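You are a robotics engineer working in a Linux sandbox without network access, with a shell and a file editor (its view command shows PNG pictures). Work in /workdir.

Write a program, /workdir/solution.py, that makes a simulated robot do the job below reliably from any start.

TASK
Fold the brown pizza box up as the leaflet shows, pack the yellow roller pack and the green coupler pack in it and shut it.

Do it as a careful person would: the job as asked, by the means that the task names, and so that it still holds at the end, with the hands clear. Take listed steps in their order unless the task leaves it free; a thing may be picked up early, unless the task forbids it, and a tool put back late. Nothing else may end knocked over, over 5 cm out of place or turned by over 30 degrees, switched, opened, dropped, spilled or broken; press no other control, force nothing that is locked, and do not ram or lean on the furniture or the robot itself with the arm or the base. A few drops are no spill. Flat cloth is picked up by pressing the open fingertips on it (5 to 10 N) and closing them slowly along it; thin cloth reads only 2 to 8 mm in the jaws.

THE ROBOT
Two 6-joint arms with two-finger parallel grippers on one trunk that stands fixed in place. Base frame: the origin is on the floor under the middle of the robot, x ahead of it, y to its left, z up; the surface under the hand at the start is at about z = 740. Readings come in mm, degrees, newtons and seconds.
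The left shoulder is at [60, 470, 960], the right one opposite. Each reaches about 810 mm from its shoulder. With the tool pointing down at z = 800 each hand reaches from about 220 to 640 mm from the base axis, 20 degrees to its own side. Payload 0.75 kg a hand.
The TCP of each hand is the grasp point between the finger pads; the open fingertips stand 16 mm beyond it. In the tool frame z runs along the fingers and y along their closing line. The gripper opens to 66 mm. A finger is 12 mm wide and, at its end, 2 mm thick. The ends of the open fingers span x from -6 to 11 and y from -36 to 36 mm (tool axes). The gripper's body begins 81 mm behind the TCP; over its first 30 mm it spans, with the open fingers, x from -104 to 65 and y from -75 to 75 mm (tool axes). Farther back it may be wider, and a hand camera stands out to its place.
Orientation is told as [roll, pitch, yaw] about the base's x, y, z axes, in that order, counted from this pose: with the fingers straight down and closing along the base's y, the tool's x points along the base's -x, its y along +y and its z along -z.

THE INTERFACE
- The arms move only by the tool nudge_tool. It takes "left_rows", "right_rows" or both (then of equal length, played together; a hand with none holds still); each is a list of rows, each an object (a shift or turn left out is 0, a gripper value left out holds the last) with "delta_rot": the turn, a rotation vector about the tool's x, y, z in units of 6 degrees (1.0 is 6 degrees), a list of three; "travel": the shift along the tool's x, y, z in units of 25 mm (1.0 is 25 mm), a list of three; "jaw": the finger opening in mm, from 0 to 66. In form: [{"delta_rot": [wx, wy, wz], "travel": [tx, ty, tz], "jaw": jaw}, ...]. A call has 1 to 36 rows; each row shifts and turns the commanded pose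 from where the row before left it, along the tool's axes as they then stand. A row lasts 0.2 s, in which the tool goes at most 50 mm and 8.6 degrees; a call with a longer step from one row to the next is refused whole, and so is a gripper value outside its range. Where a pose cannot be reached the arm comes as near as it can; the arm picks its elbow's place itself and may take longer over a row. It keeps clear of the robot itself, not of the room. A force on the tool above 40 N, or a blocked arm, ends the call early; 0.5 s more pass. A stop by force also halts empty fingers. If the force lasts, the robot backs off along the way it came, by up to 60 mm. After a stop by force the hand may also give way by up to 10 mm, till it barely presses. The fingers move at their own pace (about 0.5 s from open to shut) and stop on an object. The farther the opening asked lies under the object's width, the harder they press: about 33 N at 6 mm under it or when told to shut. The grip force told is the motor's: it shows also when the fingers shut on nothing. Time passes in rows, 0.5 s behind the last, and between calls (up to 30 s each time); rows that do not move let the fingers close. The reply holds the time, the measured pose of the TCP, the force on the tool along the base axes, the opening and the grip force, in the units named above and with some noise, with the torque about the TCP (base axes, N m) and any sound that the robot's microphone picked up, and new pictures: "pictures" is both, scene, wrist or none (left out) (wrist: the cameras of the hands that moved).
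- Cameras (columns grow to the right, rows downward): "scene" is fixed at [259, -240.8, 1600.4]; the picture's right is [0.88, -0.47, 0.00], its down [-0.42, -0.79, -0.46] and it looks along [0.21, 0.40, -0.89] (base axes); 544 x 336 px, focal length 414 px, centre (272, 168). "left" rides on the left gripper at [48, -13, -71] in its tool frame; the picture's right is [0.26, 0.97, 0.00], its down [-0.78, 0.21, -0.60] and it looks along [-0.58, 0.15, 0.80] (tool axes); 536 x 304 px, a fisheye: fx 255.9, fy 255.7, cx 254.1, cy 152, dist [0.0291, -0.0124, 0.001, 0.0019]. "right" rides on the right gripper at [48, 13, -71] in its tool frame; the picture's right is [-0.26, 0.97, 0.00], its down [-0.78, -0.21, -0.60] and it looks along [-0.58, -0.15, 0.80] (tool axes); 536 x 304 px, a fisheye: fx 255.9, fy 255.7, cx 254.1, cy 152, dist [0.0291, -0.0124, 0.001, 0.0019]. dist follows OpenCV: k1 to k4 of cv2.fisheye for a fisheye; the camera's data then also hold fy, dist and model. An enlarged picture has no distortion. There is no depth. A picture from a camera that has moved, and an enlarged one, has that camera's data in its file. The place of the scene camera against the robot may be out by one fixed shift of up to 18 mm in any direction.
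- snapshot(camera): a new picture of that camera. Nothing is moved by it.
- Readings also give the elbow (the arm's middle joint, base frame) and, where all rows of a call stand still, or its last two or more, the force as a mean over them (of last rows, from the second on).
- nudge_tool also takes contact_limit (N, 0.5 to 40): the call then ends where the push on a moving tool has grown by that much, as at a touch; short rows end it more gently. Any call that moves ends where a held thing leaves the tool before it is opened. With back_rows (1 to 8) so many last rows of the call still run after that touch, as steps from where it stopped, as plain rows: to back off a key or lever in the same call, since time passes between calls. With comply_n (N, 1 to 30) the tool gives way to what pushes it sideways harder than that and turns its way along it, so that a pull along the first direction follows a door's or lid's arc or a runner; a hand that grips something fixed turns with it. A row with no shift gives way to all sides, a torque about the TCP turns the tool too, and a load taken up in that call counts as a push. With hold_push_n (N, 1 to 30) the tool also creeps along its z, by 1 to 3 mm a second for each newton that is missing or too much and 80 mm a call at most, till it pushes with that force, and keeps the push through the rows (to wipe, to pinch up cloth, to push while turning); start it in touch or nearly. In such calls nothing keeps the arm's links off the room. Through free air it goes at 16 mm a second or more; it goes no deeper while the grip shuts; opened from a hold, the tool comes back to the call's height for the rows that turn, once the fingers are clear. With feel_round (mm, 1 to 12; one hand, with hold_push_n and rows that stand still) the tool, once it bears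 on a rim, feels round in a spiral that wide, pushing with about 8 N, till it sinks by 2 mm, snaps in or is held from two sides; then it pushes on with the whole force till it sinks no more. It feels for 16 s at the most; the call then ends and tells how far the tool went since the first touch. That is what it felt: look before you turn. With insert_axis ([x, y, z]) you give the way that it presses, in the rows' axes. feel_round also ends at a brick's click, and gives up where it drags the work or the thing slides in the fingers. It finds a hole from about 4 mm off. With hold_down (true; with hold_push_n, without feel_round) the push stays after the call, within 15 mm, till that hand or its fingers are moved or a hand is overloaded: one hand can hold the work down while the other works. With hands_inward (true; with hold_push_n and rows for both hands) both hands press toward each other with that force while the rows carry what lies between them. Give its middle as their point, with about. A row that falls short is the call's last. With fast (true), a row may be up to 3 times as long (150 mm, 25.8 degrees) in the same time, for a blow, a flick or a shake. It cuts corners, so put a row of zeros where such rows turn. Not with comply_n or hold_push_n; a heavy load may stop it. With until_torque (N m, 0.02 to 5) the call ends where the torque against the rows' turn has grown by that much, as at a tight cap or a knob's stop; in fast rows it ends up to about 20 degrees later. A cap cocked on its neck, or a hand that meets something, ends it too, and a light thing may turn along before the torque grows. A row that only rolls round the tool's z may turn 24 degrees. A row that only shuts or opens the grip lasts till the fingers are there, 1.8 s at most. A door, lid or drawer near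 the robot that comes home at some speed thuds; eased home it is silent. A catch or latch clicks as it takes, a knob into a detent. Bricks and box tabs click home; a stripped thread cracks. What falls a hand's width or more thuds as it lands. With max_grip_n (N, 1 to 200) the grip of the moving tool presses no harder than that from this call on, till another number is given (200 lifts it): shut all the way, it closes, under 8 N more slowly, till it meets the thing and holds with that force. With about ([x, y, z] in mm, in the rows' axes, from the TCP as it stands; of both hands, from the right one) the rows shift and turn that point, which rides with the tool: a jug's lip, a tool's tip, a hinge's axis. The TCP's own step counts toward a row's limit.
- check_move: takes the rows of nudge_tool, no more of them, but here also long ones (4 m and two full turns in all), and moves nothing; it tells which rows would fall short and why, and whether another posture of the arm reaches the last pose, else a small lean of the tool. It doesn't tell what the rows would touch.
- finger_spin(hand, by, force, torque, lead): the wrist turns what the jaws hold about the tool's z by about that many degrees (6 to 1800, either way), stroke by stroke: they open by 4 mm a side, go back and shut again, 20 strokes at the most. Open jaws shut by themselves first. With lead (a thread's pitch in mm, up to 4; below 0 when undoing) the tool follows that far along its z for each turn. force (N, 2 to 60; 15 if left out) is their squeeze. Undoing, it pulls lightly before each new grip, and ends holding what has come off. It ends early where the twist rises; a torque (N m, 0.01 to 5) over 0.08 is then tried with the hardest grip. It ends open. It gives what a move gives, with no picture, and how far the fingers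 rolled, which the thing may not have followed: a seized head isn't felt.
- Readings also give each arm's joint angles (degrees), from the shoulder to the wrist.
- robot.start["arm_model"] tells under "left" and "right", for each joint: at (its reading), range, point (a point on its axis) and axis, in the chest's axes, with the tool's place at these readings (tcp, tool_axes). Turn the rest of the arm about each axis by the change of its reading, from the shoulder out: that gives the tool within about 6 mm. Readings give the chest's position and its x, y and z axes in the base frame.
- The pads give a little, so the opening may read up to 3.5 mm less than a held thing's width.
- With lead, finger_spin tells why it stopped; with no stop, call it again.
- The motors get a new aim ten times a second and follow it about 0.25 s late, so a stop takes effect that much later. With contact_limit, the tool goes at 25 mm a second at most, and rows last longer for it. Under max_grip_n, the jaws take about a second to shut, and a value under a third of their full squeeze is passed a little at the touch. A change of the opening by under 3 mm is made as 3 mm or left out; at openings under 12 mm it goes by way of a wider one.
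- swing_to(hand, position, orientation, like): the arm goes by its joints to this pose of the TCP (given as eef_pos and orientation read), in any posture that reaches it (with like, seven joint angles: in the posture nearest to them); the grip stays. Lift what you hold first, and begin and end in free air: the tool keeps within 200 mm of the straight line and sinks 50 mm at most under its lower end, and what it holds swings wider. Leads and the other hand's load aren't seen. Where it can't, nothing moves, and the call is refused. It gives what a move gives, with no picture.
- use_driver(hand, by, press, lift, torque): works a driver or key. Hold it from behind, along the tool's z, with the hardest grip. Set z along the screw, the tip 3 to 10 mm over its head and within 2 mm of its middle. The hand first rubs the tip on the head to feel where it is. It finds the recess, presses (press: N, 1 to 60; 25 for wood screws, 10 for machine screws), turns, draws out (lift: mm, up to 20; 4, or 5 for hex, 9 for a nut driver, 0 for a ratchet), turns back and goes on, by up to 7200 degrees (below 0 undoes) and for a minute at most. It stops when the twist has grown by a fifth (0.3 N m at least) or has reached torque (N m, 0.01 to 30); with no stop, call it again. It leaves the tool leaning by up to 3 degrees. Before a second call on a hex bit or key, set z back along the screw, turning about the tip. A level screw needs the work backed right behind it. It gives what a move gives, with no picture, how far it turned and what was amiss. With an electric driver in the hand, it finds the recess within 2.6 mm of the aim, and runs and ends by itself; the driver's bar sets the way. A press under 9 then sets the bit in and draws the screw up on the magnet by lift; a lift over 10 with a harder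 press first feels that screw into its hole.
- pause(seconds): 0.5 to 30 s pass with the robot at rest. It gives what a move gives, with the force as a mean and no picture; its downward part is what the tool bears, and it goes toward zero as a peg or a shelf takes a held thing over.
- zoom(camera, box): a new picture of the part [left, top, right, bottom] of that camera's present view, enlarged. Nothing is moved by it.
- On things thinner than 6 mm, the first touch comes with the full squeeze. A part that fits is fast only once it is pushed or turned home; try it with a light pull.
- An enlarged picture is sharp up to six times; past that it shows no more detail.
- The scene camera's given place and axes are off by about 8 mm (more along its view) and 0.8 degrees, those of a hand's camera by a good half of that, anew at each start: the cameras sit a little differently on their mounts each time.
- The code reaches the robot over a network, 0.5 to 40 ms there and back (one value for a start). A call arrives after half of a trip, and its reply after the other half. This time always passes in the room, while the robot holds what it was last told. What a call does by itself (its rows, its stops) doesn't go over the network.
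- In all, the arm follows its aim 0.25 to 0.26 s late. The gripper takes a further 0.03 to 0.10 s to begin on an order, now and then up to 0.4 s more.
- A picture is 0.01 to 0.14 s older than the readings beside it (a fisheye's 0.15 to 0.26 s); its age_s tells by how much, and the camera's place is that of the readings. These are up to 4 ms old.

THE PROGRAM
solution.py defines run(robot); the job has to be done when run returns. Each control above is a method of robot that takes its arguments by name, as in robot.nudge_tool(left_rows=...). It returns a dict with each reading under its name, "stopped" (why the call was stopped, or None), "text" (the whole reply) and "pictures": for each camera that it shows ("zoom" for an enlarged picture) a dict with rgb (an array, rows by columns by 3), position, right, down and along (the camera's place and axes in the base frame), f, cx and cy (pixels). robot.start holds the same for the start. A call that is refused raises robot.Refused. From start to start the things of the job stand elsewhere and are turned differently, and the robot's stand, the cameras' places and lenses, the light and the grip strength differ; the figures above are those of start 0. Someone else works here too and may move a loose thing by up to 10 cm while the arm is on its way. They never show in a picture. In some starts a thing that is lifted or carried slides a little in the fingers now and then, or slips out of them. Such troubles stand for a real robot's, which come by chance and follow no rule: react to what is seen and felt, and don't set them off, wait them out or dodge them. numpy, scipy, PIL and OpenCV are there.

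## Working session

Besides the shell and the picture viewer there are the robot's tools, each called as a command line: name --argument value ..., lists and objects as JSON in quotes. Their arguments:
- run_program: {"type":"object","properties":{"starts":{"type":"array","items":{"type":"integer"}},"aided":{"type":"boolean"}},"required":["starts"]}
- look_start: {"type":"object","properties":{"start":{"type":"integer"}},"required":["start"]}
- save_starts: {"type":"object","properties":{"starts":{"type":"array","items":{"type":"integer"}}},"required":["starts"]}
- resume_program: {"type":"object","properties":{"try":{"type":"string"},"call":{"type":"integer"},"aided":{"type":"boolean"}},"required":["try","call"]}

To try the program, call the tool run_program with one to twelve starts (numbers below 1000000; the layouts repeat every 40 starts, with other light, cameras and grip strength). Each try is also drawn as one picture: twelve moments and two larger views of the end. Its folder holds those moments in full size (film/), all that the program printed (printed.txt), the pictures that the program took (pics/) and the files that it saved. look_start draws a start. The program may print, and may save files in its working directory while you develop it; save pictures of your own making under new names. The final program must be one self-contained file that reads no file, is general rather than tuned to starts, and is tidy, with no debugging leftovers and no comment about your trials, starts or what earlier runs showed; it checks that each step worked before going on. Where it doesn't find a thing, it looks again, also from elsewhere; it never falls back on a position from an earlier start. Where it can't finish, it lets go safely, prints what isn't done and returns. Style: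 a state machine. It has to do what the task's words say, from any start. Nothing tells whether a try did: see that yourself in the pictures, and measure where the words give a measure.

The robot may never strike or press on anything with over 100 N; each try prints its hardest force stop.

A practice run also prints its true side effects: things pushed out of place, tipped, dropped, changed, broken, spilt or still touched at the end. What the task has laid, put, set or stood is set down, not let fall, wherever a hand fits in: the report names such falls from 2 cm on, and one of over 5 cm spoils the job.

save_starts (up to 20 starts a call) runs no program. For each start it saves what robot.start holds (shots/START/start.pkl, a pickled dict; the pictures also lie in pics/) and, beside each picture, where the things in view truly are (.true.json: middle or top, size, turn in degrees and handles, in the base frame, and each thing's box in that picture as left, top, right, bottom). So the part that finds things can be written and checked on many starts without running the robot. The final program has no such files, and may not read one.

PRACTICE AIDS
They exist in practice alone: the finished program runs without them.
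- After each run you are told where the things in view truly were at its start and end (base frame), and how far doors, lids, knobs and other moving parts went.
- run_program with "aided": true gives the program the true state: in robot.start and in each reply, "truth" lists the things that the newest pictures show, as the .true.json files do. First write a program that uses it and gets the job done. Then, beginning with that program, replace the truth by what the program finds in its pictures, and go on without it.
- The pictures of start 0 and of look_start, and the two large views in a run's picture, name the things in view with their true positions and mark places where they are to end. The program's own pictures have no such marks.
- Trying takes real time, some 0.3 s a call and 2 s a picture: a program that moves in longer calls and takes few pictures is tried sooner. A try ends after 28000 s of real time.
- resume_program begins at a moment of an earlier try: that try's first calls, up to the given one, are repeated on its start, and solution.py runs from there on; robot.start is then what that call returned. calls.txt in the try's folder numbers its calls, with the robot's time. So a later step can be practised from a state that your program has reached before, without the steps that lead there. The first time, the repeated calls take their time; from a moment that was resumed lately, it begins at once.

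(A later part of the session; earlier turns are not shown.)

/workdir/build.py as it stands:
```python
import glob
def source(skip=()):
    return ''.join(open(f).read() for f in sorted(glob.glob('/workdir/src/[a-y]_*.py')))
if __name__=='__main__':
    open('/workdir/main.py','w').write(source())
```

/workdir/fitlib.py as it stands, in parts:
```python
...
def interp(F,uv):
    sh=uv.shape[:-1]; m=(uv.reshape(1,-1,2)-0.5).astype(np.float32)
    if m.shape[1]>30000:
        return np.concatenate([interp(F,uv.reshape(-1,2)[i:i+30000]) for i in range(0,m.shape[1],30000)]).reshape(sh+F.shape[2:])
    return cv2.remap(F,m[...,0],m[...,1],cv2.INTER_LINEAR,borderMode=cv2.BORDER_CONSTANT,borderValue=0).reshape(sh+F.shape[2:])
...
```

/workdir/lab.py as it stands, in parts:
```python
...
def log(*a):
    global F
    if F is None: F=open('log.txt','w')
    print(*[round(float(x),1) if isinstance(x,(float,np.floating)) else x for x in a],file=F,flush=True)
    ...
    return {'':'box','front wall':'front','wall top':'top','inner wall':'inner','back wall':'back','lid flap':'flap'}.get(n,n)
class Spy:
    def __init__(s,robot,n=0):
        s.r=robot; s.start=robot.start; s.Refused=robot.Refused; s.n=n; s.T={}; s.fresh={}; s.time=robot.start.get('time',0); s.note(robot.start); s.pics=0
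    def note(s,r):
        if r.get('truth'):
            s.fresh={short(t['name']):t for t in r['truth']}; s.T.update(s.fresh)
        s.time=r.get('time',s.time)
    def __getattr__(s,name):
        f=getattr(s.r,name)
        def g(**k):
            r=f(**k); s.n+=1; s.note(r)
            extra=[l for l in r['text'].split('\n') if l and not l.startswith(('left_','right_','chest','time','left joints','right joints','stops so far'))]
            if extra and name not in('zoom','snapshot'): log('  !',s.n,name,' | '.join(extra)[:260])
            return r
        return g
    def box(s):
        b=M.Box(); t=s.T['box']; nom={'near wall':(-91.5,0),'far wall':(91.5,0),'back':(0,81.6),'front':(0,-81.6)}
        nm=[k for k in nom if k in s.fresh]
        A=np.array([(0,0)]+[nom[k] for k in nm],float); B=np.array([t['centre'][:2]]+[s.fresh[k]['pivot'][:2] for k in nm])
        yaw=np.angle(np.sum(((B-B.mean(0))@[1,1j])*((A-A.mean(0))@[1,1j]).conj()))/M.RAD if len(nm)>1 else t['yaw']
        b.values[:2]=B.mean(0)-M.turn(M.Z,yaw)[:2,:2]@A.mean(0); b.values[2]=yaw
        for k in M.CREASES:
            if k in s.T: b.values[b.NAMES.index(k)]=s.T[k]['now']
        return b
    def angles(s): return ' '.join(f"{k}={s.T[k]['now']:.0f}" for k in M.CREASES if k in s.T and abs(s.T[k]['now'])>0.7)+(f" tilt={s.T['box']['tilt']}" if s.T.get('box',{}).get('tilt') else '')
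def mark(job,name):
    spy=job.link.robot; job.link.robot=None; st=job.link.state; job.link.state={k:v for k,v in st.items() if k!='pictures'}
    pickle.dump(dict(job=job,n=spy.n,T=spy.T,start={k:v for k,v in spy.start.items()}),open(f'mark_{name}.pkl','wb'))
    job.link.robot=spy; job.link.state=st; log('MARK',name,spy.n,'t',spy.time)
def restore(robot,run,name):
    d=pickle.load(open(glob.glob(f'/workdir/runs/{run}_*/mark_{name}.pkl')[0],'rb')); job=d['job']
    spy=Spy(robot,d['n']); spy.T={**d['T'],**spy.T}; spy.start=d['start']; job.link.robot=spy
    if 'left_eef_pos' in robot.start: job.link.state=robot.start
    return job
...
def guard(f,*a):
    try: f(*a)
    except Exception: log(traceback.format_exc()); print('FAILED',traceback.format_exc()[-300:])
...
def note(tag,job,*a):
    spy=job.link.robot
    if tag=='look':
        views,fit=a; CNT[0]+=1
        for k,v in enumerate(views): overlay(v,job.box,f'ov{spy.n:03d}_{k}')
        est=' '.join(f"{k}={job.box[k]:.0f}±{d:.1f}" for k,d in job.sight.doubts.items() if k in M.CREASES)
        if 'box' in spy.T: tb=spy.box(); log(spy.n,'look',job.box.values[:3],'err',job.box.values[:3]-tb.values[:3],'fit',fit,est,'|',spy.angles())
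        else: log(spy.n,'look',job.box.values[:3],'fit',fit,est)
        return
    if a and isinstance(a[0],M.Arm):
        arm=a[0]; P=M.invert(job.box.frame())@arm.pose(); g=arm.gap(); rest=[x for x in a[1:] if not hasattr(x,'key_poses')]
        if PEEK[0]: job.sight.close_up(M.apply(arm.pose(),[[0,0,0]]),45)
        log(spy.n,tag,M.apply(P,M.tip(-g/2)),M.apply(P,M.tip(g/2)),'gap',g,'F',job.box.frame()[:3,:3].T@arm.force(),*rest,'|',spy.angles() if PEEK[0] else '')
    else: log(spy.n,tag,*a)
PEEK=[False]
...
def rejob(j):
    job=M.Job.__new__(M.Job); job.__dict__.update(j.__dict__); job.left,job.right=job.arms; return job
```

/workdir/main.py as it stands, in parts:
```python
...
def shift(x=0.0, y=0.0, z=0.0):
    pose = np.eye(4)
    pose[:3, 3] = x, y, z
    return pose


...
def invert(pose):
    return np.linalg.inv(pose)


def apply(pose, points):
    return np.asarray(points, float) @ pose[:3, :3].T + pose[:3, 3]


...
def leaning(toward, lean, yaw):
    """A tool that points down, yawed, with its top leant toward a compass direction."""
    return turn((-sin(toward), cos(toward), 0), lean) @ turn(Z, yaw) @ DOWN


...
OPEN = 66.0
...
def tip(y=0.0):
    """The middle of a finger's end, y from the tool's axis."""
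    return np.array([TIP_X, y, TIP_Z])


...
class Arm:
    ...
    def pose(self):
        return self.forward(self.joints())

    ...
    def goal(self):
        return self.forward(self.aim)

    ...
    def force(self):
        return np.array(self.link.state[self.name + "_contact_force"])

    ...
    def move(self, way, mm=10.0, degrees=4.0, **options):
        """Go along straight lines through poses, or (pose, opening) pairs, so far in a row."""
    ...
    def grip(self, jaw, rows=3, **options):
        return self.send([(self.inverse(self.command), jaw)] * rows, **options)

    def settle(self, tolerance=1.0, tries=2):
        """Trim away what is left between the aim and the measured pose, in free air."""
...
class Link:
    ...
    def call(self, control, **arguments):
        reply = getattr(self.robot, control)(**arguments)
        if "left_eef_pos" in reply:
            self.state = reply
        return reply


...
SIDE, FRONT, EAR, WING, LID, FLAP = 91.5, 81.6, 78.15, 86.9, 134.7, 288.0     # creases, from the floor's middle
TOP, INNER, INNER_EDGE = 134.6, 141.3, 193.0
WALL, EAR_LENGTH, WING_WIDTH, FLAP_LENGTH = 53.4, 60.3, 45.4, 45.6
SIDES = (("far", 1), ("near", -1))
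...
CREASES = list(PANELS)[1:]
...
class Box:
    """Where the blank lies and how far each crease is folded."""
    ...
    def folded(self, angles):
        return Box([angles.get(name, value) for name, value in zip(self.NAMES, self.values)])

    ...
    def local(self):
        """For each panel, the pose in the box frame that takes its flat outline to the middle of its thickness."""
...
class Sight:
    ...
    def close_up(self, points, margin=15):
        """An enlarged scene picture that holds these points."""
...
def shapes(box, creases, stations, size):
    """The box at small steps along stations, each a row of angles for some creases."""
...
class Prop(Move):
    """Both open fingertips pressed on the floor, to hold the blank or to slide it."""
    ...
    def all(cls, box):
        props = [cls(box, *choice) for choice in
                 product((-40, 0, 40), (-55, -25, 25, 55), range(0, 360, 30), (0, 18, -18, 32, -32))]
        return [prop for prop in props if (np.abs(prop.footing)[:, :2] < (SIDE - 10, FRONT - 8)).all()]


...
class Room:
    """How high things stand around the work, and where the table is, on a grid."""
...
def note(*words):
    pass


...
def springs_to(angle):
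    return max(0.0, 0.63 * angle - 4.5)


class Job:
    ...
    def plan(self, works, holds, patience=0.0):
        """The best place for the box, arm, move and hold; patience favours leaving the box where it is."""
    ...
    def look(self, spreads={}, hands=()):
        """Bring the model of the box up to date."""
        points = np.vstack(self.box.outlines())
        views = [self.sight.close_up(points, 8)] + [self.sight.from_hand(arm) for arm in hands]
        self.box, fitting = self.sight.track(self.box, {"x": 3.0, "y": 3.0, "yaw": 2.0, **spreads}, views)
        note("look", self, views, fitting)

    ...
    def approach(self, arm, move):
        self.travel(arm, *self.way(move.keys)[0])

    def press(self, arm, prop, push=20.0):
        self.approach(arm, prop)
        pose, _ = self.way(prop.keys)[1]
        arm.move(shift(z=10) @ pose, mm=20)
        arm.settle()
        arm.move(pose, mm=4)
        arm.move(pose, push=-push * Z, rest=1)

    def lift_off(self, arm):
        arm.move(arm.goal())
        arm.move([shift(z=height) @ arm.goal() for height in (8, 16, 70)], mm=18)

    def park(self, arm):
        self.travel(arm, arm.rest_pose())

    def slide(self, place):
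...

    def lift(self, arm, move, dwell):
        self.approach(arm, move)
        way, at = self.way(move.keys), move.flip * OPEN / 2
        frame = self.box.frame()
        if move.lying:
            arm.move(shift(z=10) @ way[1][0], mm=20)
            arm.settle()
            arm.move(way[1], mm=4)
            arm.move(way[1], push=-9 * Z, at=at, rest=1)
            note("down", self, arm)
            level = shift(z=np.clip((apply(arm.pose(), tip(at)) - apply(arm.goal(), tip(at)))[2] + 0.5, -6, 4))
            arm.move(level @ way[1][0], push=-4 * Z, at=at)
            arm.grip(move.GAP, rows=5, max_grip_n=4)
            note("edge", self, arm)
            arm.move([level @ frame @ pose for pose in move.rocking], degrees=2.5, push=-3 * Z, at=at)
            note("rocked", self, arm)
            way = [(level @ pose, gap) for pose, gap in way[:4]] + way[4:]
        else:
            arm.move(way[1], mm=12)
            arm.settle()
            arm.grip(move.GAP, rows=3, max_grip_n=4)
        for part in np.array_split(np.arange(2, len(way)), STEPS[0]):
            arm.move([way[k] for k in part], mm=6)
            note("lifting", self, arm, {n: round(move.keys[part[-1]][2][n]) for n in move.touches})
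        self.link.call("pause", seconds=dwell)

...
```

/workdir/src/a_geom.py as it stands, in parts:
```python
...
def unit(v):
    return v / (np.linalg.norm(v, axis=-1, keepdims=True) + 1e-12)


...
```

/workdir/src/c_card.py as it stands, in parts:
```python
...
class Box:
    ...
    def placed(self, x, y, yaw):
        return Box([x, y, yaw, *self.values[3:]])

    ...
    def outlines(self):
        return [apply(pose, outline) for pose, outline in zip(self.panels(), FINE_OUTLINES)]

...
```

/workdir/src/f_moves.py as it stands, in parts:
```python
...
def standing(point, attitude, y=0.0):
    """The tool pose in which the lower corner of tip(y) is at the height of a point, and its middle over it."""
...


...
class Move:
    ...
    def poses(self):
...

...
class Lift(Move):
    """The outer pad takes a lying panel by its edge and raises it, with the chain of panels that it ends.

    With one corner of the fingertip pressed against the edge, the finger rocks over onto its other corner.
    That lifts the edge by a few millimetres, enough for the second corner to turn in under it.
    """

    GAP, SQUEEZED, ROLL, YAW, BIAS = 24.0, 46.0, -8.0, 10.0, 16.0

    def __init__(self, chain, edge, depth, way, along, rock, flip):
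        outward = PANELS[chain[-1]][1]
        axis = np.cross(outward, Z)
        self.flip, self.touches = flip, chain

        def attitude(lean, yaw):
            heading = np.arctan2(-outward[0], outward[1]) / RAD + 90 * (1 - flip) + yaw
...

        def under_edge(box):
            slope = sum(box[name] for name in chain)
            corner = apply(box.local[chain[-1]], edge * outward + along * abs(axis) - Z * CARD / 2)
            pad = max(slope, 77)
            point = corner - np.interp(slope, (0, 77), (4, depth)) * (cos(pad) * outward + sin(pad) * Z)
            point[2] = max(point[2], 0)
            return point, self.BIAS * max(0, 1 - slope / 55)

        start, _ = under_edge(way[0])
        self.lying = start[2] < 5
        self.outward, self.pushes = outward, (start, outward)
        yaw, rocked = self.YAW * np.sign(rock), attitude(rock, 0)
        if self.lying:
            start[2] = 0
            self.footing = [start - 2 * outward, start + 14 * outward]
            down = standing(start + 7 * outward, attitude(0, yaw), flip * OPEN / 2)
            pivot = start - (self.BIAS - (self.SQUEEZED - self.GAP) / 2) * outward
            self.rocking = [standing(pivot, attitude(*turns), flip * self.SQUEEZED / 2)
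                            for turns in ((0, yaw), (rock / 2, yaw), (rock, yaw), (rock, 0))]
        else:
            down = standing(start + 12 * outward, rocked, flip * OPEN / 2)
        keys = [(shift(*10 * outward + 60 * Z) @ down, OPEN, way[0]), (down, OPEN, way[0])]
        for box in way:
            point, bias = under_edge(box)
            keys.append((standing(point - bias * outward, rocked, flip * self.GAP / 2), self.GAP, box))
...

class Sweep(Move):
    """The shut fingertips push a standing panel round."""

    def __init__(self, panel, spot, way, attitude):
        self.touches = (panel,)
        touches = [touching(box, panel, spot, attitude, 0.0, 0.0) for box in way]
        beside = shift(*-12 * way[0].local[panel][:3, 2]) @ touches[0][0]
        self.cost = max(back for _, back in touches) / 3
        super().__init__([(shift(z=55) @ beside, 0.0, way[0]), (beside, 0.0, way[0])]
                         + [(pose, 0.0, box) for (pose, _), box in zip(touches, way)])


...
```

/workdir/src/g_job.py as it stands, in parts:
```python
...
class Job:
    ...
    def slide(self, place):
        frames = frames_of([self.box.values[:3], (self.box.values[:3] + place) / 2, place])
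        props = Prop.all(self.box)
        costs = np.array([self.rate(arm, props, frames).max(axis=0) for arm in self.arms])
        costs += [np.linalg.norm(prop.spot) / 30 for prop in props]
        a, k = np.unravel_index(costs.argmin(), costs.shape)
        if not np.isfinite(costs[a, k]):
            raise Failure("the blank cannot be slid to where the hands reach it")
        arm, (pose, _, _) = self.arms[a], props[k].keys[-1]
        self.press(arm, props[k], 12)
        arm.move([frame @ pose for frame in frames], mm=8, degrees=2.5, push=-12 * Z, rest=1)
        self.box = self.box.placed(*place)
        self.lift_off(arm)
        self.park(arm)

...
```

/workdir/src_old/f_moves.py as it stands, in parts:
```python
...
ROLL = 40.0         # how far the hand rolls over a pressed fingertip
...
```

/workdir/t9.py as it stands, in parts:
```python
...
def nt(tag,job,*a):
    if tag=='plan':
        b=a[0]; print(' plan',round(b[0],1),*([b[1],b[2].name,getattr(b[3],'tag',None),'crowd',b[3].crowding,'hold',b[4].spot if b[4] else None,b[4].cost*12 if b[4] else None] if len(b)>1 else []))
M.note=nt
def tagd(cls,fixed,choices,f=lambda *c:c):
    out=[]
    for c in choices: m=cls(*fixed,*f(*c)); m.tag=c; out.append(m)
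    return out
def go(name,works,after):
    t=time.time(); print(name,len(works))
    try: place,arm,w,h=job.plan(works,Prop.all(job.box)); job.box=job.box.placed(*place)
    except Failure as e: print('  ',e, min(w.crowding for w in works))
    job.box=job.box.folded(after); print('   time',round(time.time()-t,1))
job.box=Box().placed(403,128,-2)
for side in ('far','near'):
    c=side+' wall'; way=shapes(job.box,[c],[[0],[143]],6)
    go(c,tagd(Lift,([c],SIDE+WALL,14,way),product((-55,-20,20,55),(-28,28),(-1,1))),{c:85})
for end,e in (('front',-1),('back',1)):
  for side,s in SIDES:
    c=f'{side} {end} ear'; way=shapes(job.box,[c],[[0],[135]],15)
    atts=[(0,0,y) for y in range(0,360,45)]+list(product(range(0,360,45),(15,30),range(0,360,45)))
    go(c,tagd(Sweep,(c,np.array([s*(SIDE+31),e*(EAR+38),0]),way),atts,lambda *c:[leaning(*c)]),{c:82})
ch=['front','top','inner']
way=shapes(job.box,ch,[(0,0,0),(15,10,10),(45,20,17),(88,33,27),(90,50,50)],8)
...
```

```bash
cd /workdir; python3 - <<'EOF'
p='src/g_job.py'; s=open(p).read()
a=s.index('    def lift(self, arm, move, dwell):')
s=s[:a]+'''    def play(self, arm, move, first, last, **options):
        """Go through a move's keys from one to another."""
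        numbers = np.arange(first, last + np.sign(last - first + 0.5), np.sign(last - first + 0.5)).astype(int)
        way = self.way(move.keys)
        for part in np.array_split(numbers, min(len(numbers), STEPS[0])):
            done = arm.move([way[k] for k in part], **options)
            note("play", self, arm, {n: round(move.keys[part[-1]][2][n]) for n in move.touches if n in CREASES})
            if not done:
                return False
        return True

    def give_back(self, arm, move, creases):
        """Dwell, then follow the card back as it springs; returns the last key."""
        self.link.call("pause", seconds=5)
        last = len(move.keys) - 1
        self.box = self.box.folded({name: max(self.box[name], springs_to(move.keys[last][2][name])) for name in creases})
        rest = sum(self.box[name] for name in creases)
        key = max([2] + [k for k in range(2, last) if sum(move.keys[k][2][name] for name in creases) < rest - 5])
        arm.move(self.way(move.keys)[last:key - 1:-1], mm=12, degrees=6)
        return key

    def lift(self, arm, move):
        self.approach(arm, move)
        way, at = self.way(move.keys), move.flip * OPEN / 2
        frame = self.box.frame()
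        if move.lying:
            arm.move(shift(z=10) @ way[1][0], mm=20)
            arm.settle()
            arm.move(way[1], mm=4)
            arm.move(way[1], push=-9 * Z, at=at, rest=1)
            note("down", self, arm)
            level = shift(z=np.clip((apply(arm.pose(), tip(at)) - apply(arm.goal(), tip(at)))[2] + 0.5, -6, 4))
            arm.move(level @ way[1][0], push=-4 * Z, at=at)
            arm.grip(move.GAP, rows=5, max_grip_n=4)
            note("edge", self, arm)
            arm.move([level @ frame @ pose for pose in move.rocking], degrees=2.5, push=-3 * Z, at=at)
            note("rocked", self, arm)
        else:
            arm.move(way[1], mm=12)
            arm.settle()
            arm.grip(move.GAP, rows=3, max_grip_n=4)
        self.play(arm, move, 2, len(way) - 1, mm=6)
        self.give_back(arm, move, move.touches)
        along = frame[:3, :3] @ self.box.local[move.touches[-1]][:3, :3] @ move.outward
        clear = shift(*45 * along) @ arm.goal()
        arm.move([clear, shift(z=20) @ clear], mm=12, max_grip_n=200)

    def sweep(self, arm, move):
        self.approach(arm, move)
        self.play(arm, move, 1, 1, mm=18)
        arm.settle(2.0)
        self.play(arm, move, 2, len(move.keys) - 1, mm=8)
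        self.give_back(arm, move, move.touches)
        arm.move(shift(z=55) @ arm.goal(), mm=14)

    def curl(self, arm, move, squeeze):
        self.approach(arm, move)
        self.play(arm, move, 1, 1, mm=18)
        arm.settle(2.0)
        self.play(arm, move, 2, len(move.keys) - 1, mm=7, max_grip_n=30)
        if squeeze:
            arm.grip(0, rows=6)
        self.link.call("pause", seconds=5)
        note("pinched", self, arm)
        arm.grip(40, max_grip_n=200)
        arm.move(arm.goal() @ shift(z=-70), mm=14)

    def carry(self, arm, move, creases):
        self.approach(arm, move)
        self.play(arm, move, 1, 1, mm=14)
        arm.settle(2.0)
        arm.grip(0, rows=5, max_grip_n=25)
        note("gripped", self, arm)
        move.keys[2:] = [(pose, 0.0, box) for pose, _, box in move.keys[2:]]
        self.play(arm, move, 2, len(move.keys) - 1, mm=12, degrees=6)
        self.give_back(arm, move, creases)
        arm.grip(36, max_grip_n=200)
        arm.move(arm.goal() @ shift(z=-55), mm=14)


STEPS = [1]
'''
open(p,'w').write(s)
p='lab.py'; s=open(p).read()
s=s.replace("    if a and isinstance(a[0],M.Arm):","""    if tag=='plan':
        b=a[0]; log('plan',b[0],*([b[1],b[2].name,getattr(b[3],'tag',None),'crowd',b[3].crowding,'hold',b[4].spot[:2] if b[4] else None,b[4].cost*12 if b[4] else None] if len(b)>1 else [])); return
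    if a and isinstance(a[0],M.Arm):""")
s=s.replace("job.left,job.right=job.arms; return job","job.room=M.Room(); return job")
s=s.replace("if PEEK[0]: job.sight.close_up(M.apply(arm.pose(),[[0,0,0]]),45)","if PEEK[0]: v=job.sight.close_up(np.vstack([M.apply(arm.pose(),[[0,0,0]]),M.apply(job.box.frame(),[[0,0,0]])]),40); cv2.imwrite(f'pk{spy.n:03d}.png',v.rgb[...,::-1].astype(np.uint8))")
s=s.replace("log(spy.n,tag,M.apply(P,M.tip(-g/2)),M.apply(P,M.tip(g/2)),'gap',g,'F',job.box.frame()[:3,:3].T@arm.force(),*rest,'|',spy.angles() if PEEK[0] else '')",
"log(' ',spy.n,tag,'e',np.round((P-M.invert(job.box.frame())@arm.goal())[:3,3]).astype(int),'g',round(g),*[list(r.values()) if isinstance(r,dict) else r for r in rest],'|',spy.angles(job.watch) if PEEK[0] else '')")
s=s.replace("def angles(s): return ' '.join(f\"{k}={s.T[k]['now']:.0f}\" for k in M.CREASES if k in s.T and abs(s.T[k]['now'])>0.7)","def angles(s,names=None): return ' '.join(f\"{abbr(k)}={s.T[k]['now']:.0f}\" for k in names or M.CREASES if k in s.T and (names or abs(s.T[k]['now'])>1.5))")
s=s.replace("est=' '.join(f\"{k}=","est=' '.join(f\"{abbr(k)}=")
s=s.replace("class Spy:","def abbr(k): return ''.join(w[0] for w in k.split()).upper()+('g' if 'wing' in k else '') if ' ' in k else k\nclass Spy:")
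s+='''
def tagd(cls,fixed,choices,f=lambda *c:c):
    out=[]
    for c in choices: m=cls(*fixed,*f(*c)); m.tag=c; out.append(m)
    return out
def truly(job,spreads={}):
    job.look(spreads); t=job.link.robot.box(); job.box=M.Box(np.r_[job.box.values[:3],t.values[3:]])
def step(job,name,make,do,watch,hold=True,spreads=None):
    job.watch=watch; log('==',name,'t',job.link.robot.time)
    for k in range(3):
        place,arm,work,prop=job.plan(make(job.box),M.Prop.all(job.box) if hold else [],patience=10*k)
        if np.allclose(place,job.box.values[:3]): break
        job.slide(place); truly(job)
    other=job.other(arm)
    if hold: job.press(other,prop); truly(job)
    do(arm,work); job.park(arm)
    if hold: job.lift_off(other); job.park(other)
    truly(job,spreads or {k:8 for k in watch}); mark(job,name.replace(' ','_'))
'''
open(p,'w').write(s)
EOF
cat > steps.py <<'EOF'
from lab import *
from main import *
def walls(job,side):
    c=side+' wall'
    step(job,c,lambda b:tagd(Lift,([c],SIDE+WALL,14,shapes(b,[c],[[b[c]],[143]],6)),product((-55,-20,20,55),(-28,28),(-1,1))),job.lift,[c])
def ear(job,side,end):
    s=dict(SIDES)[side]; e=-1 if end=='front' else 1; c=f'{side} {end} ear'
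    atts=[(0,0,y) for y in range(0,360,45)]+list(product(range(0,360,45),(15,30),range(0,360,45)))
    step(job,c,lambda b:tagd(Sweep,(c,np.array([s*(SIDE+31),e*(EAR+38),0]),shapes(b,[c],[[b[c]],[135]],15)),atts,lambda *c:[leaning(*c)]),job.sweep,[c,side+' wall'])
FR=['front','top','inner']; BK=['back','lid','flap']
def now(b,ch): return [b[k] for k in ch]
def front(job):
    step(job,'front',lambda b:tagd(Lift,(FR,INNER_EDGE,22,shapes(b,FR,[now(b,FR),(15,10,10),(45,20,17),(88,33,27),(90,50,50)],8)),product((-15,15),(-28,28),(-1,1))),job.lift,FR)
def curl(job):
    step(job,'curl',lambda b:tagd(Curl,(FR,np.array([0,-INNER-30,0]),shapes(b,FR,[now(b,FR),(88,38,38),(90,65,65),(90,90,90)],12)),product((0,-15,15,-28,28),(-1,1))),lambda a,m:(job.curl(a,m,True),setattr(job,'box',job.box.folded(dict.fromkeys(FR,90)))),FR+['far front ear','near front ear'])
def lidlift(job):
    step(job,'lidlift',lambda b:tagd(Lift,(BK,FLAP+FLAP_LENGTH,22,shapes(b,BK,[now(b,BK),(6,4,25),(35,18,30)],4)),product((-35,0,35),(-28,28),(-1,1))),job.lift,BK)
def back(job):
    step(job,'back',lambda b:tagd(Carry,('flap',),product((-30,0,30),(60,90,120),(-1,1)),lambda x,h,f:(np.array([x,FLAP+25,0]),h,f,shapes(b,BK,[now(b,BK),(90,5,10)],8))),lambda a,m:job.carry(a,m,['back']),BK)
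def wing(job,side):
    s=dict(SIDES)[side]; c=side+' wing'
    step(job,c,lambda b:tagd(Carry,(c,),product((20,30,40,55),(-1,1)),lambda t,f:(np.array([s*(WING+27),252,0]),90-s*t,f,shapes(b,[c],[[b[c]],[135]],12))),lambda a,m:job.carry(a,m,[c]),[c]+BK)
def flap(job):
    step(job,'flap',lambda b:tagd(Carry,('flap',),product((-30,0,30),(70,90,110),(-1,1),(30,42)),lambda x,h,f,k:(np.array([x,FLAP+27,0]),h,f,shapes(b,BK,[now(b,BK),(k,0,115)],12))),lambda a,m:job.carry(a,m,['flap']),BK)
EOF
cat > solution.py <<'EOF'
import sys; sys.path.insert(0,'/workdir')
from steps import *
def run(robot): guard(body,robot)
def body(robot):
    job=rejob(restore(robot,'020','slid')); PEEK[0]=True; STEPS[0]=5
    job.box=Box(job.box.values)
    for a in job.arms: job.park(a)
    walls(job,'far'); walls(job,'near')
    if min(job.box['far wall'],job.box['near wall'])<60: return
    for end in ('front','back'):
        for side in ('far','near'): ear(job,side,end)
EOF
```

```text
(no output)
```

resume_program --try "020_start6" --call 69 --aided true

```text
start 6: the program ran to its end; ended at 290 s after 97 calls; force stops 0; side effects: none; picture: runs/027_start6/film.png
truly, at the start (base frame, mm): brown pizza box middle [380.0, 126.0, 741.0], turned -5.0 degrees; yellow roller pack middle [556.0, -203.0, 757.0], turned 99.0 degrees; brown pizza box inside top [381.0, 128.0, 743.0], turned -5.0 degrees; green coupler pack middle [447.0, -221.0, 757.0], turned 99.0 degrees; brown pizza box back wall middle [390.0, 234.0, 741.0], turned to -0.0 degrees (shut 90.0, open 0.0); brown pizza box left back ear middle [272.0, 244.0, 741.0], turned to 0.0 degrees (shut 90.0, open 0.0); brown pizza box left side middle [263.0, 136.0, 741.0], turned to -0.0 degrees (shut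 90.0, open 0.0); brown pizza box right back ear middle [507.0, 224.0, 741.0], turned to 0.0 degrees (shut 90.0, open 0.0); brown pizza box right side middle [498.0, 117.0, 741.0], turned to 0.0 degrees (shut 90.0, open 0.0); brown pizza box lid middle [398.0, 337.0, 741.0], turned to 0.0 degrees (shut 90.0, open 0.0); brown pizza box front wall middle [371.0, 19.0, 741.0], turned to -0.0 degrees (shut 90.0, open 0.0); brown pizza box left lid wing middle [291.0, 349.0, 741.0], turned to 0.0 degrees (shut 90.0, open 0.0); brown pizza box left front ear middle [254.0, 29.0, 741.0], turned to -0.0 degrees (shut 90.0, open 0.0); brown pizza box right lid wing middle [506.0, 331.0, 741.0], turned to 0.0 degrees (shut 90.0, open 0.0); brown pizza box wall top middle [369.0, -11.0, 741.0], turned to -0.0 degrees (shut 90.0, open 0.0); brown pizza box right front ear middle [489.0, 9.0, 741.0], turned to -0.0 degrees (shut 90.0, open 0.0)
truly, at the end (base frame, mm): brown pizza box middle [416.0, 110.0, 742.0], turned 10.0 degrees; yellow roller pack middle [556.0, -203.0, 757.0], turned 99.0 degrees; brown pizza box inside top [416.0, 112.0, 743.0], turned 10.0 degrees; green coupler pack middle [447.0, -221.0, 757.0], turned 99.0 degrees; brown pizza box lid flap middle [364.0, 415.0, 742.0], turned to 0.0 degrees (shut 90.0, open 0.0); brown pizza box left lid wing middle [274.0, 304.0, 742.0], turned to 0.0 degrees (shut 90.0, open 0.0); brown pizza box lid middle [380.0, 318.0, 741.0], turned to -0.0 degrees (shut 90.0, open 0.0); brown pizza box right lid wing middle [486.0, 340.0, 742.0], turned to 0.0 degrees (shut 90.0, open 0.0); brown pizza box left back ear middle [281.0, 196.0, 742.0], turned to 0.1 degrees (shut 90.0, open 0.0); brown pizza box back wall middle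 [398.0, 217.0, 742.0], turned to -0.0 degrees (shut 90.0, open 0.0); teal gear motor middle [595.0, -486.0, 758.0], turned -90.0 degrees; cross coupler middle [595.0, -385.0, 753.0], turned -45.0 degrees; small plywood board middle [502.0, -212.0, 744.0], turned 99.0 degrees; brown pizza box right back ear middle [514.0, 236.0, 742.0], turned to 0.0 degrees (shut 90.0, open 0.0)
truly, parts that move: brown pizza box back wall turns from 90 (shut) to 0 (open) degrees: -0 at the start, -0 to -0 on the way, -0 at the end; brown pizza box left back ear turns from 90 (shut) to 0 (open) degrees: 0 at the start, 0 to 0.1 on the way, 0.1 at the end; brown pizza box left side turns from 90 (shut) to 0 (open) degrees: -0 at the start, -0 to -0 on the way, 0 at the end; brown pizza box right back ear turns from 90 (shut) to 0 (open) degrees: 0 at the start, 0 to 0 on the way, 0 at the end; brown pizza box right side turns from 90 (shut) to 0 (open) degrees: 0 at the start, 0 to 3.2 on the way, 0.7 at the end; brown pizza box lid turns from 90 (shut) to 0 (open) degrees: 0 at the start, 0 to 0 on the way, -0 at the end; brown pizza box front wall turns from 90 (shut) to 0 (open) degrees: -0 at the start, -0 to 0.1 on the way, 0 at the end; brown pizza box left lid wing turns from 90 (shut) to 0 (open) degrees: 0 at the start, 0 to 0 on the way, 0 at the end
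```

```bash
cd /workdir; cat $(ls -d runs/* | tail -1)/log.txt
```

```text
== far wall t 123.2
plan 17.7 [365. 135.  10.] left (-20, -28, -1) crowd 0.0 hold [-40. -55.] 32.0
82 look [380.7 136.3  -0.2] err [ 0.3 -2.8 -0.7] fit 185  | 
plan 12.0 [380.7 136.3  -0.2] left (20, -28, -1) crowd 0.0 hold [-40. -25.] 32.0
89 look [380.5 135.2  -0.4] err [ 0.7 -2.8 -0.4] fit 207  | 
  96 down e [ 0 -1  0] g 65 | FW=0
  99 edge e [ 4  6 -1] g 37 | FW=3
  101 rocked e [11 13 -1] g 25 | FW=0
  103 play e [ 0  0 -4] g 23 [24] | FW=1
  105 play e [ 2  0 -4] g 23 [54] | FW=1
  107 play e [-1 -1 -2] g 23 [83] | FW=1
  109 play e [ 1 -1 -2] g 23 [113] | FW=1
  111 play e [ 2 -2  2] g 23 [143] | FW=1
119 look [377.4 137.6   1.3] err [ 0.7 -3.2 -0.5] fit 144 FW=47±0.6 | 
MARK far_wall 119 t 204.8
== near wall t 204.8
plan 19.2 [410. 105.  30.] right (20, -28, -1) crowd 0.0 hold [40. 25.] 32.0
129 look [419.6 110.   16.4] err [ 4.  -0.3  6.4] fit 13  | 
plan 13.3 [419.6 110.   16.4] right (-20, -28, 1) crowd 0.0 hold [40. 25.] 32.0
136 look [415.8 107.    9.1] err [ 0.4 -3.4 -0.5] fit 174  | 
  143 down e [-2 -1  2] g 66 | NW=0
  146 edge e [-3 -2 -1] g 24 | NW=0
  148 rocked e [-2 -1  0] g 24 | NW=-0
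  150 play e [-3 -2 -6] g 24 [24] | NW=-0
  152 play e [-2 -1 -4] g 24 [54] | NW=-0
  154 play e [ 0 -1  0] g 24 [83] | NW=0
  156 play e [-1  0  0] g 24 [113] | NW=0
  158 play e [-1  0 -1] g 24 [143] | NW=0
166 look [416.2 106.5   9.1] err [ 0.1 -3.8 -0.9] fit 156 NW=54±0.6 | 
MARK near_wall 166 t 290.2
```

```bash
cd /workdir; python3 - <<'EOF'
p='src/f_moves.py'; s=open(p).read()
s=s.replace("    GAP, SQUEEZED, ROLL, YAW, BIAS = 24.0, 46.0, -8.0, 10.0, 16.0","    ROLL, YAW = -8.0, 10.0")
s=s.replace("            return point, self.BIAS * max(0, 1 - slope / 55)\n\n        start, _ =","            return point, slope\n\n        start, _ =")
a=s.index("            pivot = start - (self.BIAS"); b=s.index("class Sweep")
s=s[:a]+'''            self.rocking = [standing(start, attitude(*turns), flip * OPEN / 2)
                            for turns in ((0, yaw), (rock / 2, yaw), (rock, yaw), (rock, 0))]
        else:
            down = standing(start + 12 * outward, rocked, flip * OPEN / 2)
        keys, self.slopes = [(shift(*10 * outward + 60 * Z) @ down, OPEN, way[0]), (down, OPEN, way[0])], [0, 0]
        for box in way:
            point, slope = under_edge(box)
            gap = np.interp(slope, (25, 75), (OPEN, 30))
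            keys.append((standing(point, rocked, flip * gap / 2), gap, box))
            self.slopes.append(slope)
        super().__init__(keys)


'''+s[b:]
open(p,'w').write(s)
p='src/g_job.py'; s=open(p).read()
a=s.index("        self.press(arm, props[k], 12)"); b=s.index("        self.box = self.box.placed(*place)")
s=s[:a]+'''        self.press(arm, props[k], 15)
        way = [frame @ pose for frame in frames]
        drag = unit((way[-1] - way[0])[:3, 3]) * min(1.0, np.linalg.norm((way[-1] - way[0])[:3, 3]) / 10)
        arm.move(way, mm=8, degrees=2.5, push=15 * (0.5 * drag - Z), rest=1)
        note("slid", self, arm, props[k].spot, props[k].cost * 12, round(abs(drag @ way[0][:3, 1]), 1))
'''+s[b:]
s=s.replace("        costs += [np.linalg.norm(prop.spot) / 30 for prop in props]","""        heading = unit(frames[0, :3, :3].T @ (frames[2] - frames[0])[:3, 3])
        costs += [np.linalg.norm(prop.spot) / 30 + 6 * abs(heading @ prop.poses[1, :3, 1]) for prop in props]""")
a=s.index('    def lift(self, arm, move):'); b=s.index("        self.give_back(arm, move, move.touches)")
s=s[:a]+'''    def catch(self, arm, move, push=7.0, press=4.0):
        """Put the fingertip on the table, push it against the edge and rock it in under."""
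        frame, at = self.box.frame(), move.flip * OPEN / 2
        down, inward = self.way(move.keys)[1][0], -frame[:3, :3] @ move.outward
        arm.move(shift(z=10) @ down, mm=20)
        arm.settle()
        arm.move(down, mm=4)
        arm.move(down, push=-8 * Z, at=at, rest=1)
        note("down", self, arm)
        arm.move(frame @ move.rocking[0], mm=2, push=(push + 2) * inward - 7 * Z, at=at, rest=2)
        note("edge", self, arm)
        arm.move([frame @ pose for pose in move.rocking[1:3]], degrees=2.5, push=push * inward - press * Z, at=at)
        note("rock", self, arm)
        arm.move(frame @ move.rocking[3], degrees=2.5, push=push * inward - press * Z, at=at)
        note("yaw", self, arm)

    def lift(self, arm, move):
        self.approach(arm, move)
        frame, at = self.box.frame(), move.flip * OPEN / 2
        if move.lying:
            self.catch(arm, move)
        else:
            self.play(arm, move, 1, 1, mm=12)
            arm.settle()
        first = 2
        for slope, push in ((28, 6.0), (50, 3.0), (999, 0.0)):
            last = np.searchsorted(move.slopes, slope) - 1
            if last >= first:
                self.play(arm, move, first, last, mm=6, push=-push * frame[:3, :3] @ move.outward, at=at)
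                first = last + 1
'''+s[b:]
s=s.replace("arm.move([clear, shift(z=20) @ clear], mm=12, max_grip_n=200)","arm.move([clear, shift(z=20) @ clear], mm=12)")
open(p,'w').write(s)
p='lab.py'; s=open(p).read()
s=s.replace("spreads or {k:8 for k in watch}","spreads or {k:30 for k in watch}").replace("job.slide(place); truly(job)","job.slide(place); log('  want',place); truly(job,{'x':12,'y':12,'yaw':8})")
s=s.replace("={s.T[k]['now']:.0f}\" for k in names","={s.T[k]['now']:.{int(abs(s.T[k]['now'])<9)}f}\" for k in names")
open(p,'w').write(s)
EOF
cat > solution.py <<'EOF'
import sys; sys.path.insert(0,'/workdir')
from steps import *
import lab
def run(robot): guard(body,robot)
def rocks(job,variants):
    def do(arm,move):
        spy=job.link.robot
        for kw in variants:
            rec=[]
            def nt(tag,job,*a):
                job.sight.close_up(np.vstack(job.box.outlines()),8); P=invert(job.box.frame())
                rec.append(f"{tag} e{np.round((P@arm.pose()-P@arm.goal())[:3,3]).astype(int)} {spy.T[job.watch[0]]['now']:.1f}")
            job.approach(arm,move); b0=job.box.values[:3].copy(); M.note=nt
            job.catch(arm,move,**kw)
            f=job.box.frame(); inward=-f[:3,:3]@move.outward
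            arm.move([f@p for p in move.rocking[2::-1]],degrees=4,push=6*inward-5*Z,at=move.flip*33)
            arm.move(job.way(move.keys)[1],mm=5); arm.move(shift(z=20)@arm.goal()); M.note=lab.note
            job.sight.close_up(np.vstack(job.box.outlines()),8); t=spy.box(); job.box=Box(np.r_[t.values[:3]+[0.5,-3,-0.6],np.zeros(14)])
            log('  ',kw,' | '.join(rec),'| after',t[job.watch[0]],'moved',job.box.values[:3]-b0)
    return do
def body(robot):
    job=rejob(restore(robot,'020','slid')); job.box=Box(job.box.values)
    for a in job.arms: job.park(a)
    V=[dict(push=7,press=4),dict(push=7,press=4),dict(push=5,press=2),dict(push=9,press=7),dict(push=4,press=6)]
    for side in ('far','near'):
        c=side+' wall'
        step(job,c,lambda b:tagd(Lift,([c],SIDE+WALL,14,shapes(b,[c],[[0],[143]],6)),product((-55,-20,20,55),(-28,28),(-1,1))),rocks(job,V),[c])
    step(job,'front',lambda b:tagd(Lift,(FR,INNER_EDGE,22,shapes(b,FR,[(0,0,0),(15,10,10)],8)),product((-15,15),(-28,28),(-1,1))),rocks(job,V[1:4]),['inner'])
    step(job,'lidlift',lambda b:tagd(Lift,(BK,FLAP+FLAP_LENGTH,22,shapes(b,BK,[(0,0,0),(6,4,25),(35,18,30)],4)),product((-35,0,35),(-28,28),(-1,1))),rocks(job,V[1:4]),['flap'])
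EOF
```

```text
(no output)
```

resume_program --try "020_start6" --call 69 --aided true

```text
start 6: the program ran to its end; ended at 562 s after 349 calls; force stops 0; side effects: none; picture: runs/028_start6/film.png
truly, at the start (base frame, mm): brown pizza box middle [380.0, 126.0, 741.0], turned -5.0 degrees; yellow roller pack middle [556.0, -203.0, 757.0], turned 99.0 degrees; brown pizza box inside top [381.0, 128.0, 743.0], turned -5.0 degrees; green coupler pack middle [447.0, -221.0, 757.0], turned 99.0 degrees; brown pizza box back wall middle [390.0, 234.0, 741.0], turned to -0.0 degrees (shut 90.0, open 0.0); brown pizza box left back ear middle [272.0, 244.0, 741.0], turned to 0.0 degrees (shut 90.0, open 0.0); brown pizza box left side middle [263.0, 136.0, 741.0], turned to -0.0 degrees (shut 90.0, open 0.0); brown pizza box right back ear middle [507.0, 224.0, 741.0], turned to 0.0 degrees (shut 90.0, open 0.0); brown pizza box right side middle [498.0, 117.0, 741.0], turned to 0.0 degrees (shut 90.0, open 0.0); brown pizza box lid middle [398.0, 337.0, 741.0], turned to 0.0 degrees (shut 90.0, open 0.0); brown pizza box front wall middle [371.0, 19.0, 741.0], turned to -0.0 degrees (shut 90.0, open 0.0); brown pizza box left lid wing middle [291.0, 349.0, 741.0], turned to 0.0 degrees (shut 90.0, open 0.0); brown pizza box left front ear middle [254.0, 29.0, 741.0], turned to -0.0 degrees (shut 90.0, open 0.0); brown pizza box right lid wing middle [506.0, 331.0, 741.0], turned to 0.0 degrees (shut 90.0, open 0.0); brown pizza box wall top middle [369.0, -11.0, 741.0], turned to -0.0 degrees (shut 90.0, open 0.0); brown pizza box right front ear middle [489.0, 9.0, 741.0], turned to -0.0 degrees (shut 90.0, open 0.0)
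truly, at the end (base frame, mm): brown pizza box middle [416.0, 67.0, 742.0], turned 14.0 degrees; yellow roller pack middle [556.0, -203.0, 757.0], turned 99.0 degrees; brown pizza box inside top [416.0, 69.0, 743.0], turned 14.0 degrees; green coupler pack middle [447.0, -221.0, 757.0], turned 99.0 degrees; brown pizza box lid flap middle [340.0, 368.0, 742.0], turned to 1.4 degrees (shut 90.0, open 0.0); brown pizza box lid middle [364.0, 272.0, 741.0], turned to 0.0 degrees (shut 90.0, open 0.0); brown pizza box left lid wing middle [259.0, 249.0, 742.0], turned to 0.0 degrees (shut 90.0, open 0.0); brown pizza box right lid wing middle [468.0, 302.0, 742.0], turned to 0.0 degrees (shut 90.0, open 0.0); teal gear motor middle [595.0, -486.0, 758.0], turned -90.0 degrees; cross coupler middle [595.0, -385.0, 753.0], turned -45.0 degrees; brown pizza box back wall middle [390.0, 172.0, 742.0], turned to -0.0 degrees (shut 90.0, open 0.0); small plywood board middle [502.0, -212.0, 744.0], turned 99.0 degrees; brown pizza box left back ear middle [275.0, 143.0, 742.0], turned to 0.1 degrees (shut 90.0, open 0.0); brown pizza box right back ear middle [504.0, 201.0, 742.0], turned to 0.2 degrees (shut 90.0, open 0.0)
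truly, parts that move: brown pizza box back wall turns from 90 (shut) to 0 (open) degrees: -0 at the start, -0 to 0.3 on the way, -0 at the end; brown pizza box left back ear turns from 90 (shut) to 0 (open) degrees: 0 at the start, 0 to 0.1 on the way, 0.1 at the end; brown pizza box left side turns from 90 (shut) to 0 (open) degrees: -0 at the start, -0 to 5.2 on the way, 0 at the end; brown pizza box right back ear turns from 90 (shut) to 0 (open) degrees: 0 at the start, 0 to 0.3 on the way, 0.2 at the end; brown pizza box right side turns from 90 (shut) to 0 (open) degrees: 0 at the start, 0 to 6.1 on the way, 0 at the end; brown pizza box lid turns from 90 (shut) to 0 (open) degrees: 0 at the start, 0 to 0.9 on the way, 0 at the end; brown pizza box front wall turns from 90 (shut) to 0 (open) degrees: -0 at the start, -0 to 2.5 on the way, 0 at the end; brown pizza box left lid wing turns from 90 (shut) to 0 (open) degrees: 0 at the start, 0 to 0 on the way, 0 at the end
```

```bash
cd /workdir; cat $(ls -d runs/* | tail -1)/log.txt
```

```text
== far wall t 123.3
plan 17.7 [365. 135.  10.] left (-20, -28, -1) crowd 0.0 hold [-40. -55.] 32.0
  79 slid e [-5  4  1] g 66 [  0. -25.   3.] 0.0 0.2 | 
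  want [365. 135.  10.]
83 look [373.5 168.   -2.4] err [ 2.2 23.8 -0.5] fit 69  | 
plan 10.1 [373.5 168.   -2.4] left (20, -28, 1) crowd 0.0 hold [-40. -25.] 32.0
90 look [370.3 138.1  -2.8] err [ 0.5 -2.3 -0.6] fit 199  | 
   {'push': 7, 'press': 4} down e[ 0 -1  0] 0.0 | edge e[-4  5  0] -0.0 | rock e[-5  6 -1] 5.5 | yaw e[-6  6  1] 6.1 | after 0.0 moved [-7.2  1.5  1.2]
   {'push': 7, 'press': 4} down e[-1 -2  0] 0.0 | edge e[-3  4  1] -0.0 | rock e[-3  4  0] 5.4 | yaw e[-4  5  1] 1.2 | after 0.0 moved [-5.8  3.   1.2]
   {'push': 5, 'press': 2} down e[ 0 -1 -1] 0.0 | edge e[-1  4  0] 0.1 | rock e[-2  4 -2] 5.5 | yaw e[-3  5  0] 6.1 | after 0.0 moved [-3.6  2.6  1.1]
   {'push': 9, 'press': 7} down e[-1  0 -1] 0.0 | edge e[-3  5  2] 0.0 | rock e[-3  7  1] 4.9 | yaw e[-4  7  1] 1.2 | after 0.0 moved [-5.8  2.6  1.2]
   {'push': 4, 'press': 6} down e[-1  1  0] 0.0 | edge e[2 2 1] 0.1 | rock e[2 2 0] 5.1 | yaw e[1 4 0] 1.1 | after 0.0 moved [-0.6  0.8  0.3]
177 look [352.6 150.3   2.2] err [ 0.5 -3.  -0.6] fit 187 FW=0±0.4 | 
MARK far_wall 177 t 260.3
== near wall t 260.3
plan 20.9 [410.  90.  30.] right (20, -28, -1) crowd 0.0 hold [40. 55.] 32.0
  184 slid e [ 2 -5 -1] g 66 [  0. -25.   3.] 0.0 0.3 | 
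  want [410.  90.  30.]
188 look [413.3 124.3  31.1] err [-4.9 36.6 13.1] fit 18  | 
plan 11.7 [413.3 124.3  31.1] right (-20, -28, -1) crowd 0.0 hold [40. 25.] 32.0
194 look [418.2 126.   32.4] err [ 0.2 38.4 14.3] fit 19  | 
   {'push': 7, 'press': 4} down e[1 1 5] -0.0 | edge e[11  1  6] -0.0 | rock e[14 -5  6] -0.0 | yaw e[16 -9  8] -0.0 | after -0.0 moved [  1.3 -41.4 -14.9]
   {'push': 7, 'press': 4} down e[0 0 3] 0.0 | edge e[-1  2  2] -0.0 | rock e[0 1 1] 4.9 | yaw e[1 0 2] 4.9 | after 0.0 moved [3.4 1.2 0.9]
   {'push': 5, 'press': 2} down e[-1 -2  2] 0.0 | edge e[-7  0  2] 0.0 | rock e[0 3 1] 1.5 | yaw e[0 2 2] 0.6 | after 0.1 moved [1.  0.2 0.2]
   {'push': 9, 'press': 7} down e[2 3 3] 0.1 | edge e[-1  4  2] -0.0 | rock e[1 3 2] 5.2 | yaw e[1 3 3] 5.1 | after 0.1 moved [2.4 1.4 0.6]
   {'push': 4, 'press': 6} down e[-1  0  2] 0.1 | edge e[-5  2  1] 0.1 | rock e[-2  1  2] 0.1 | yaw e[-1  2  3] 0.1 | after 0.0 moved [ 0.2  0.2 -0.1]
284 look [425.6  86.5  19.1] err [ 0.2 -3.6 -0.9] fit 183 NW=0±0.6 | 
MARK near_wall 284 t 396.0
== front t 396.0
plan 13.1 [410.  60.   0.] right (-15, -28, -1) crowd 0.0 hold [ 0. 25.] 0.0
  291 slid e [6 3 0] g 66 [  0. -25.   3.] 0.0 0.0 | 
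  want [410.  60.   0.]
295 look [414.   66.4  13.1] err [-0.3 -3.5 -0.9] fit 178  | 
plan 16.8 [414.   66.4  13.1] right (15, 28, -1) crowd 0.0 hold [ 0. 25.] 0.0
302 look [414.   66.3  13.1] err [ 0.  -3.3 -0.4] fit 147  | 
   {'push': 7, 'press': 4} down e[-1  1  3] -0.0 | edge e[ 2 -3  3] -0.0 | rock e[2 0 1] 0.3 | yaw e[2 0 3] 0.4 | after -0.0 moved [0.5 1.5 0.3]
   {'push': 5, 'press': 2} down e[2 1 3] -0.0 | edge e[ 3 -7  2] -0.0 | rock e[ 2 -1  0] 0.3 | yaw e[ 2 -1  3] 0.5 | after -0.0 moved [0.  0.2 0. ]
   {'push': 9, 'press': 7} down e[2 0 3] -0.0 | edge e[ 4 -2  3] -0.0 | rock e[ 3 -1  2] 0.3 | yaw e[ 2 -1  3] 0.3 | after -0.0 moved [0.  0.2 0.2]
355 look [414.1  67.5  13.6] err [ 0.3 -3.4 -0.4] fit 179 inner=0±0.7 | 
MARK front 355 t 490.0
== lidlift t 490.0
plan 6.3 [414.1  67.5  13.6] left (35, 28, 1) crowd 0.0 hold [ 40. -25.] 32.0
362 look [413.3  66.6  13.8] err [-0.1 -3.4 -0.8] fit 172  | 
   {'push': 7, 'press': 4} down e[-3  1 -1] 0.0 | edge e[-1  1 -1] -0.0 | rock e[1 1 0] 4.4 | yaw e[ 0  0 -2] 2.5 | after 1.2 moved [ 0.8 -2.6  0.2]
   {'push': 5, 'press': 2} down e[1 0 0] 1.2 | edge e[ 2  4 -1] 1.2 | rock e[3 2 0] 5.0 | yaw e[ 2  1 -2] 2.3 | after 1.4 moved [ 0.8 -1.  -0. ]
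   {'push': 9, 'press': 7} down e[1 0 0] 1.4 | edge e[2 2 0] 1.3 | rock e[4 2 0] 6.6 | yaw e[ 4  1 -1] 2.3 | after 1.4 moved [ 0.2 -1.6  0.2]
418 look [416.1  63.7  13.6] err [ 0.2 -3.3 -0.4] fit 173 flap=1±0.4 | 
MARK lidlift 418 t 561.5
```

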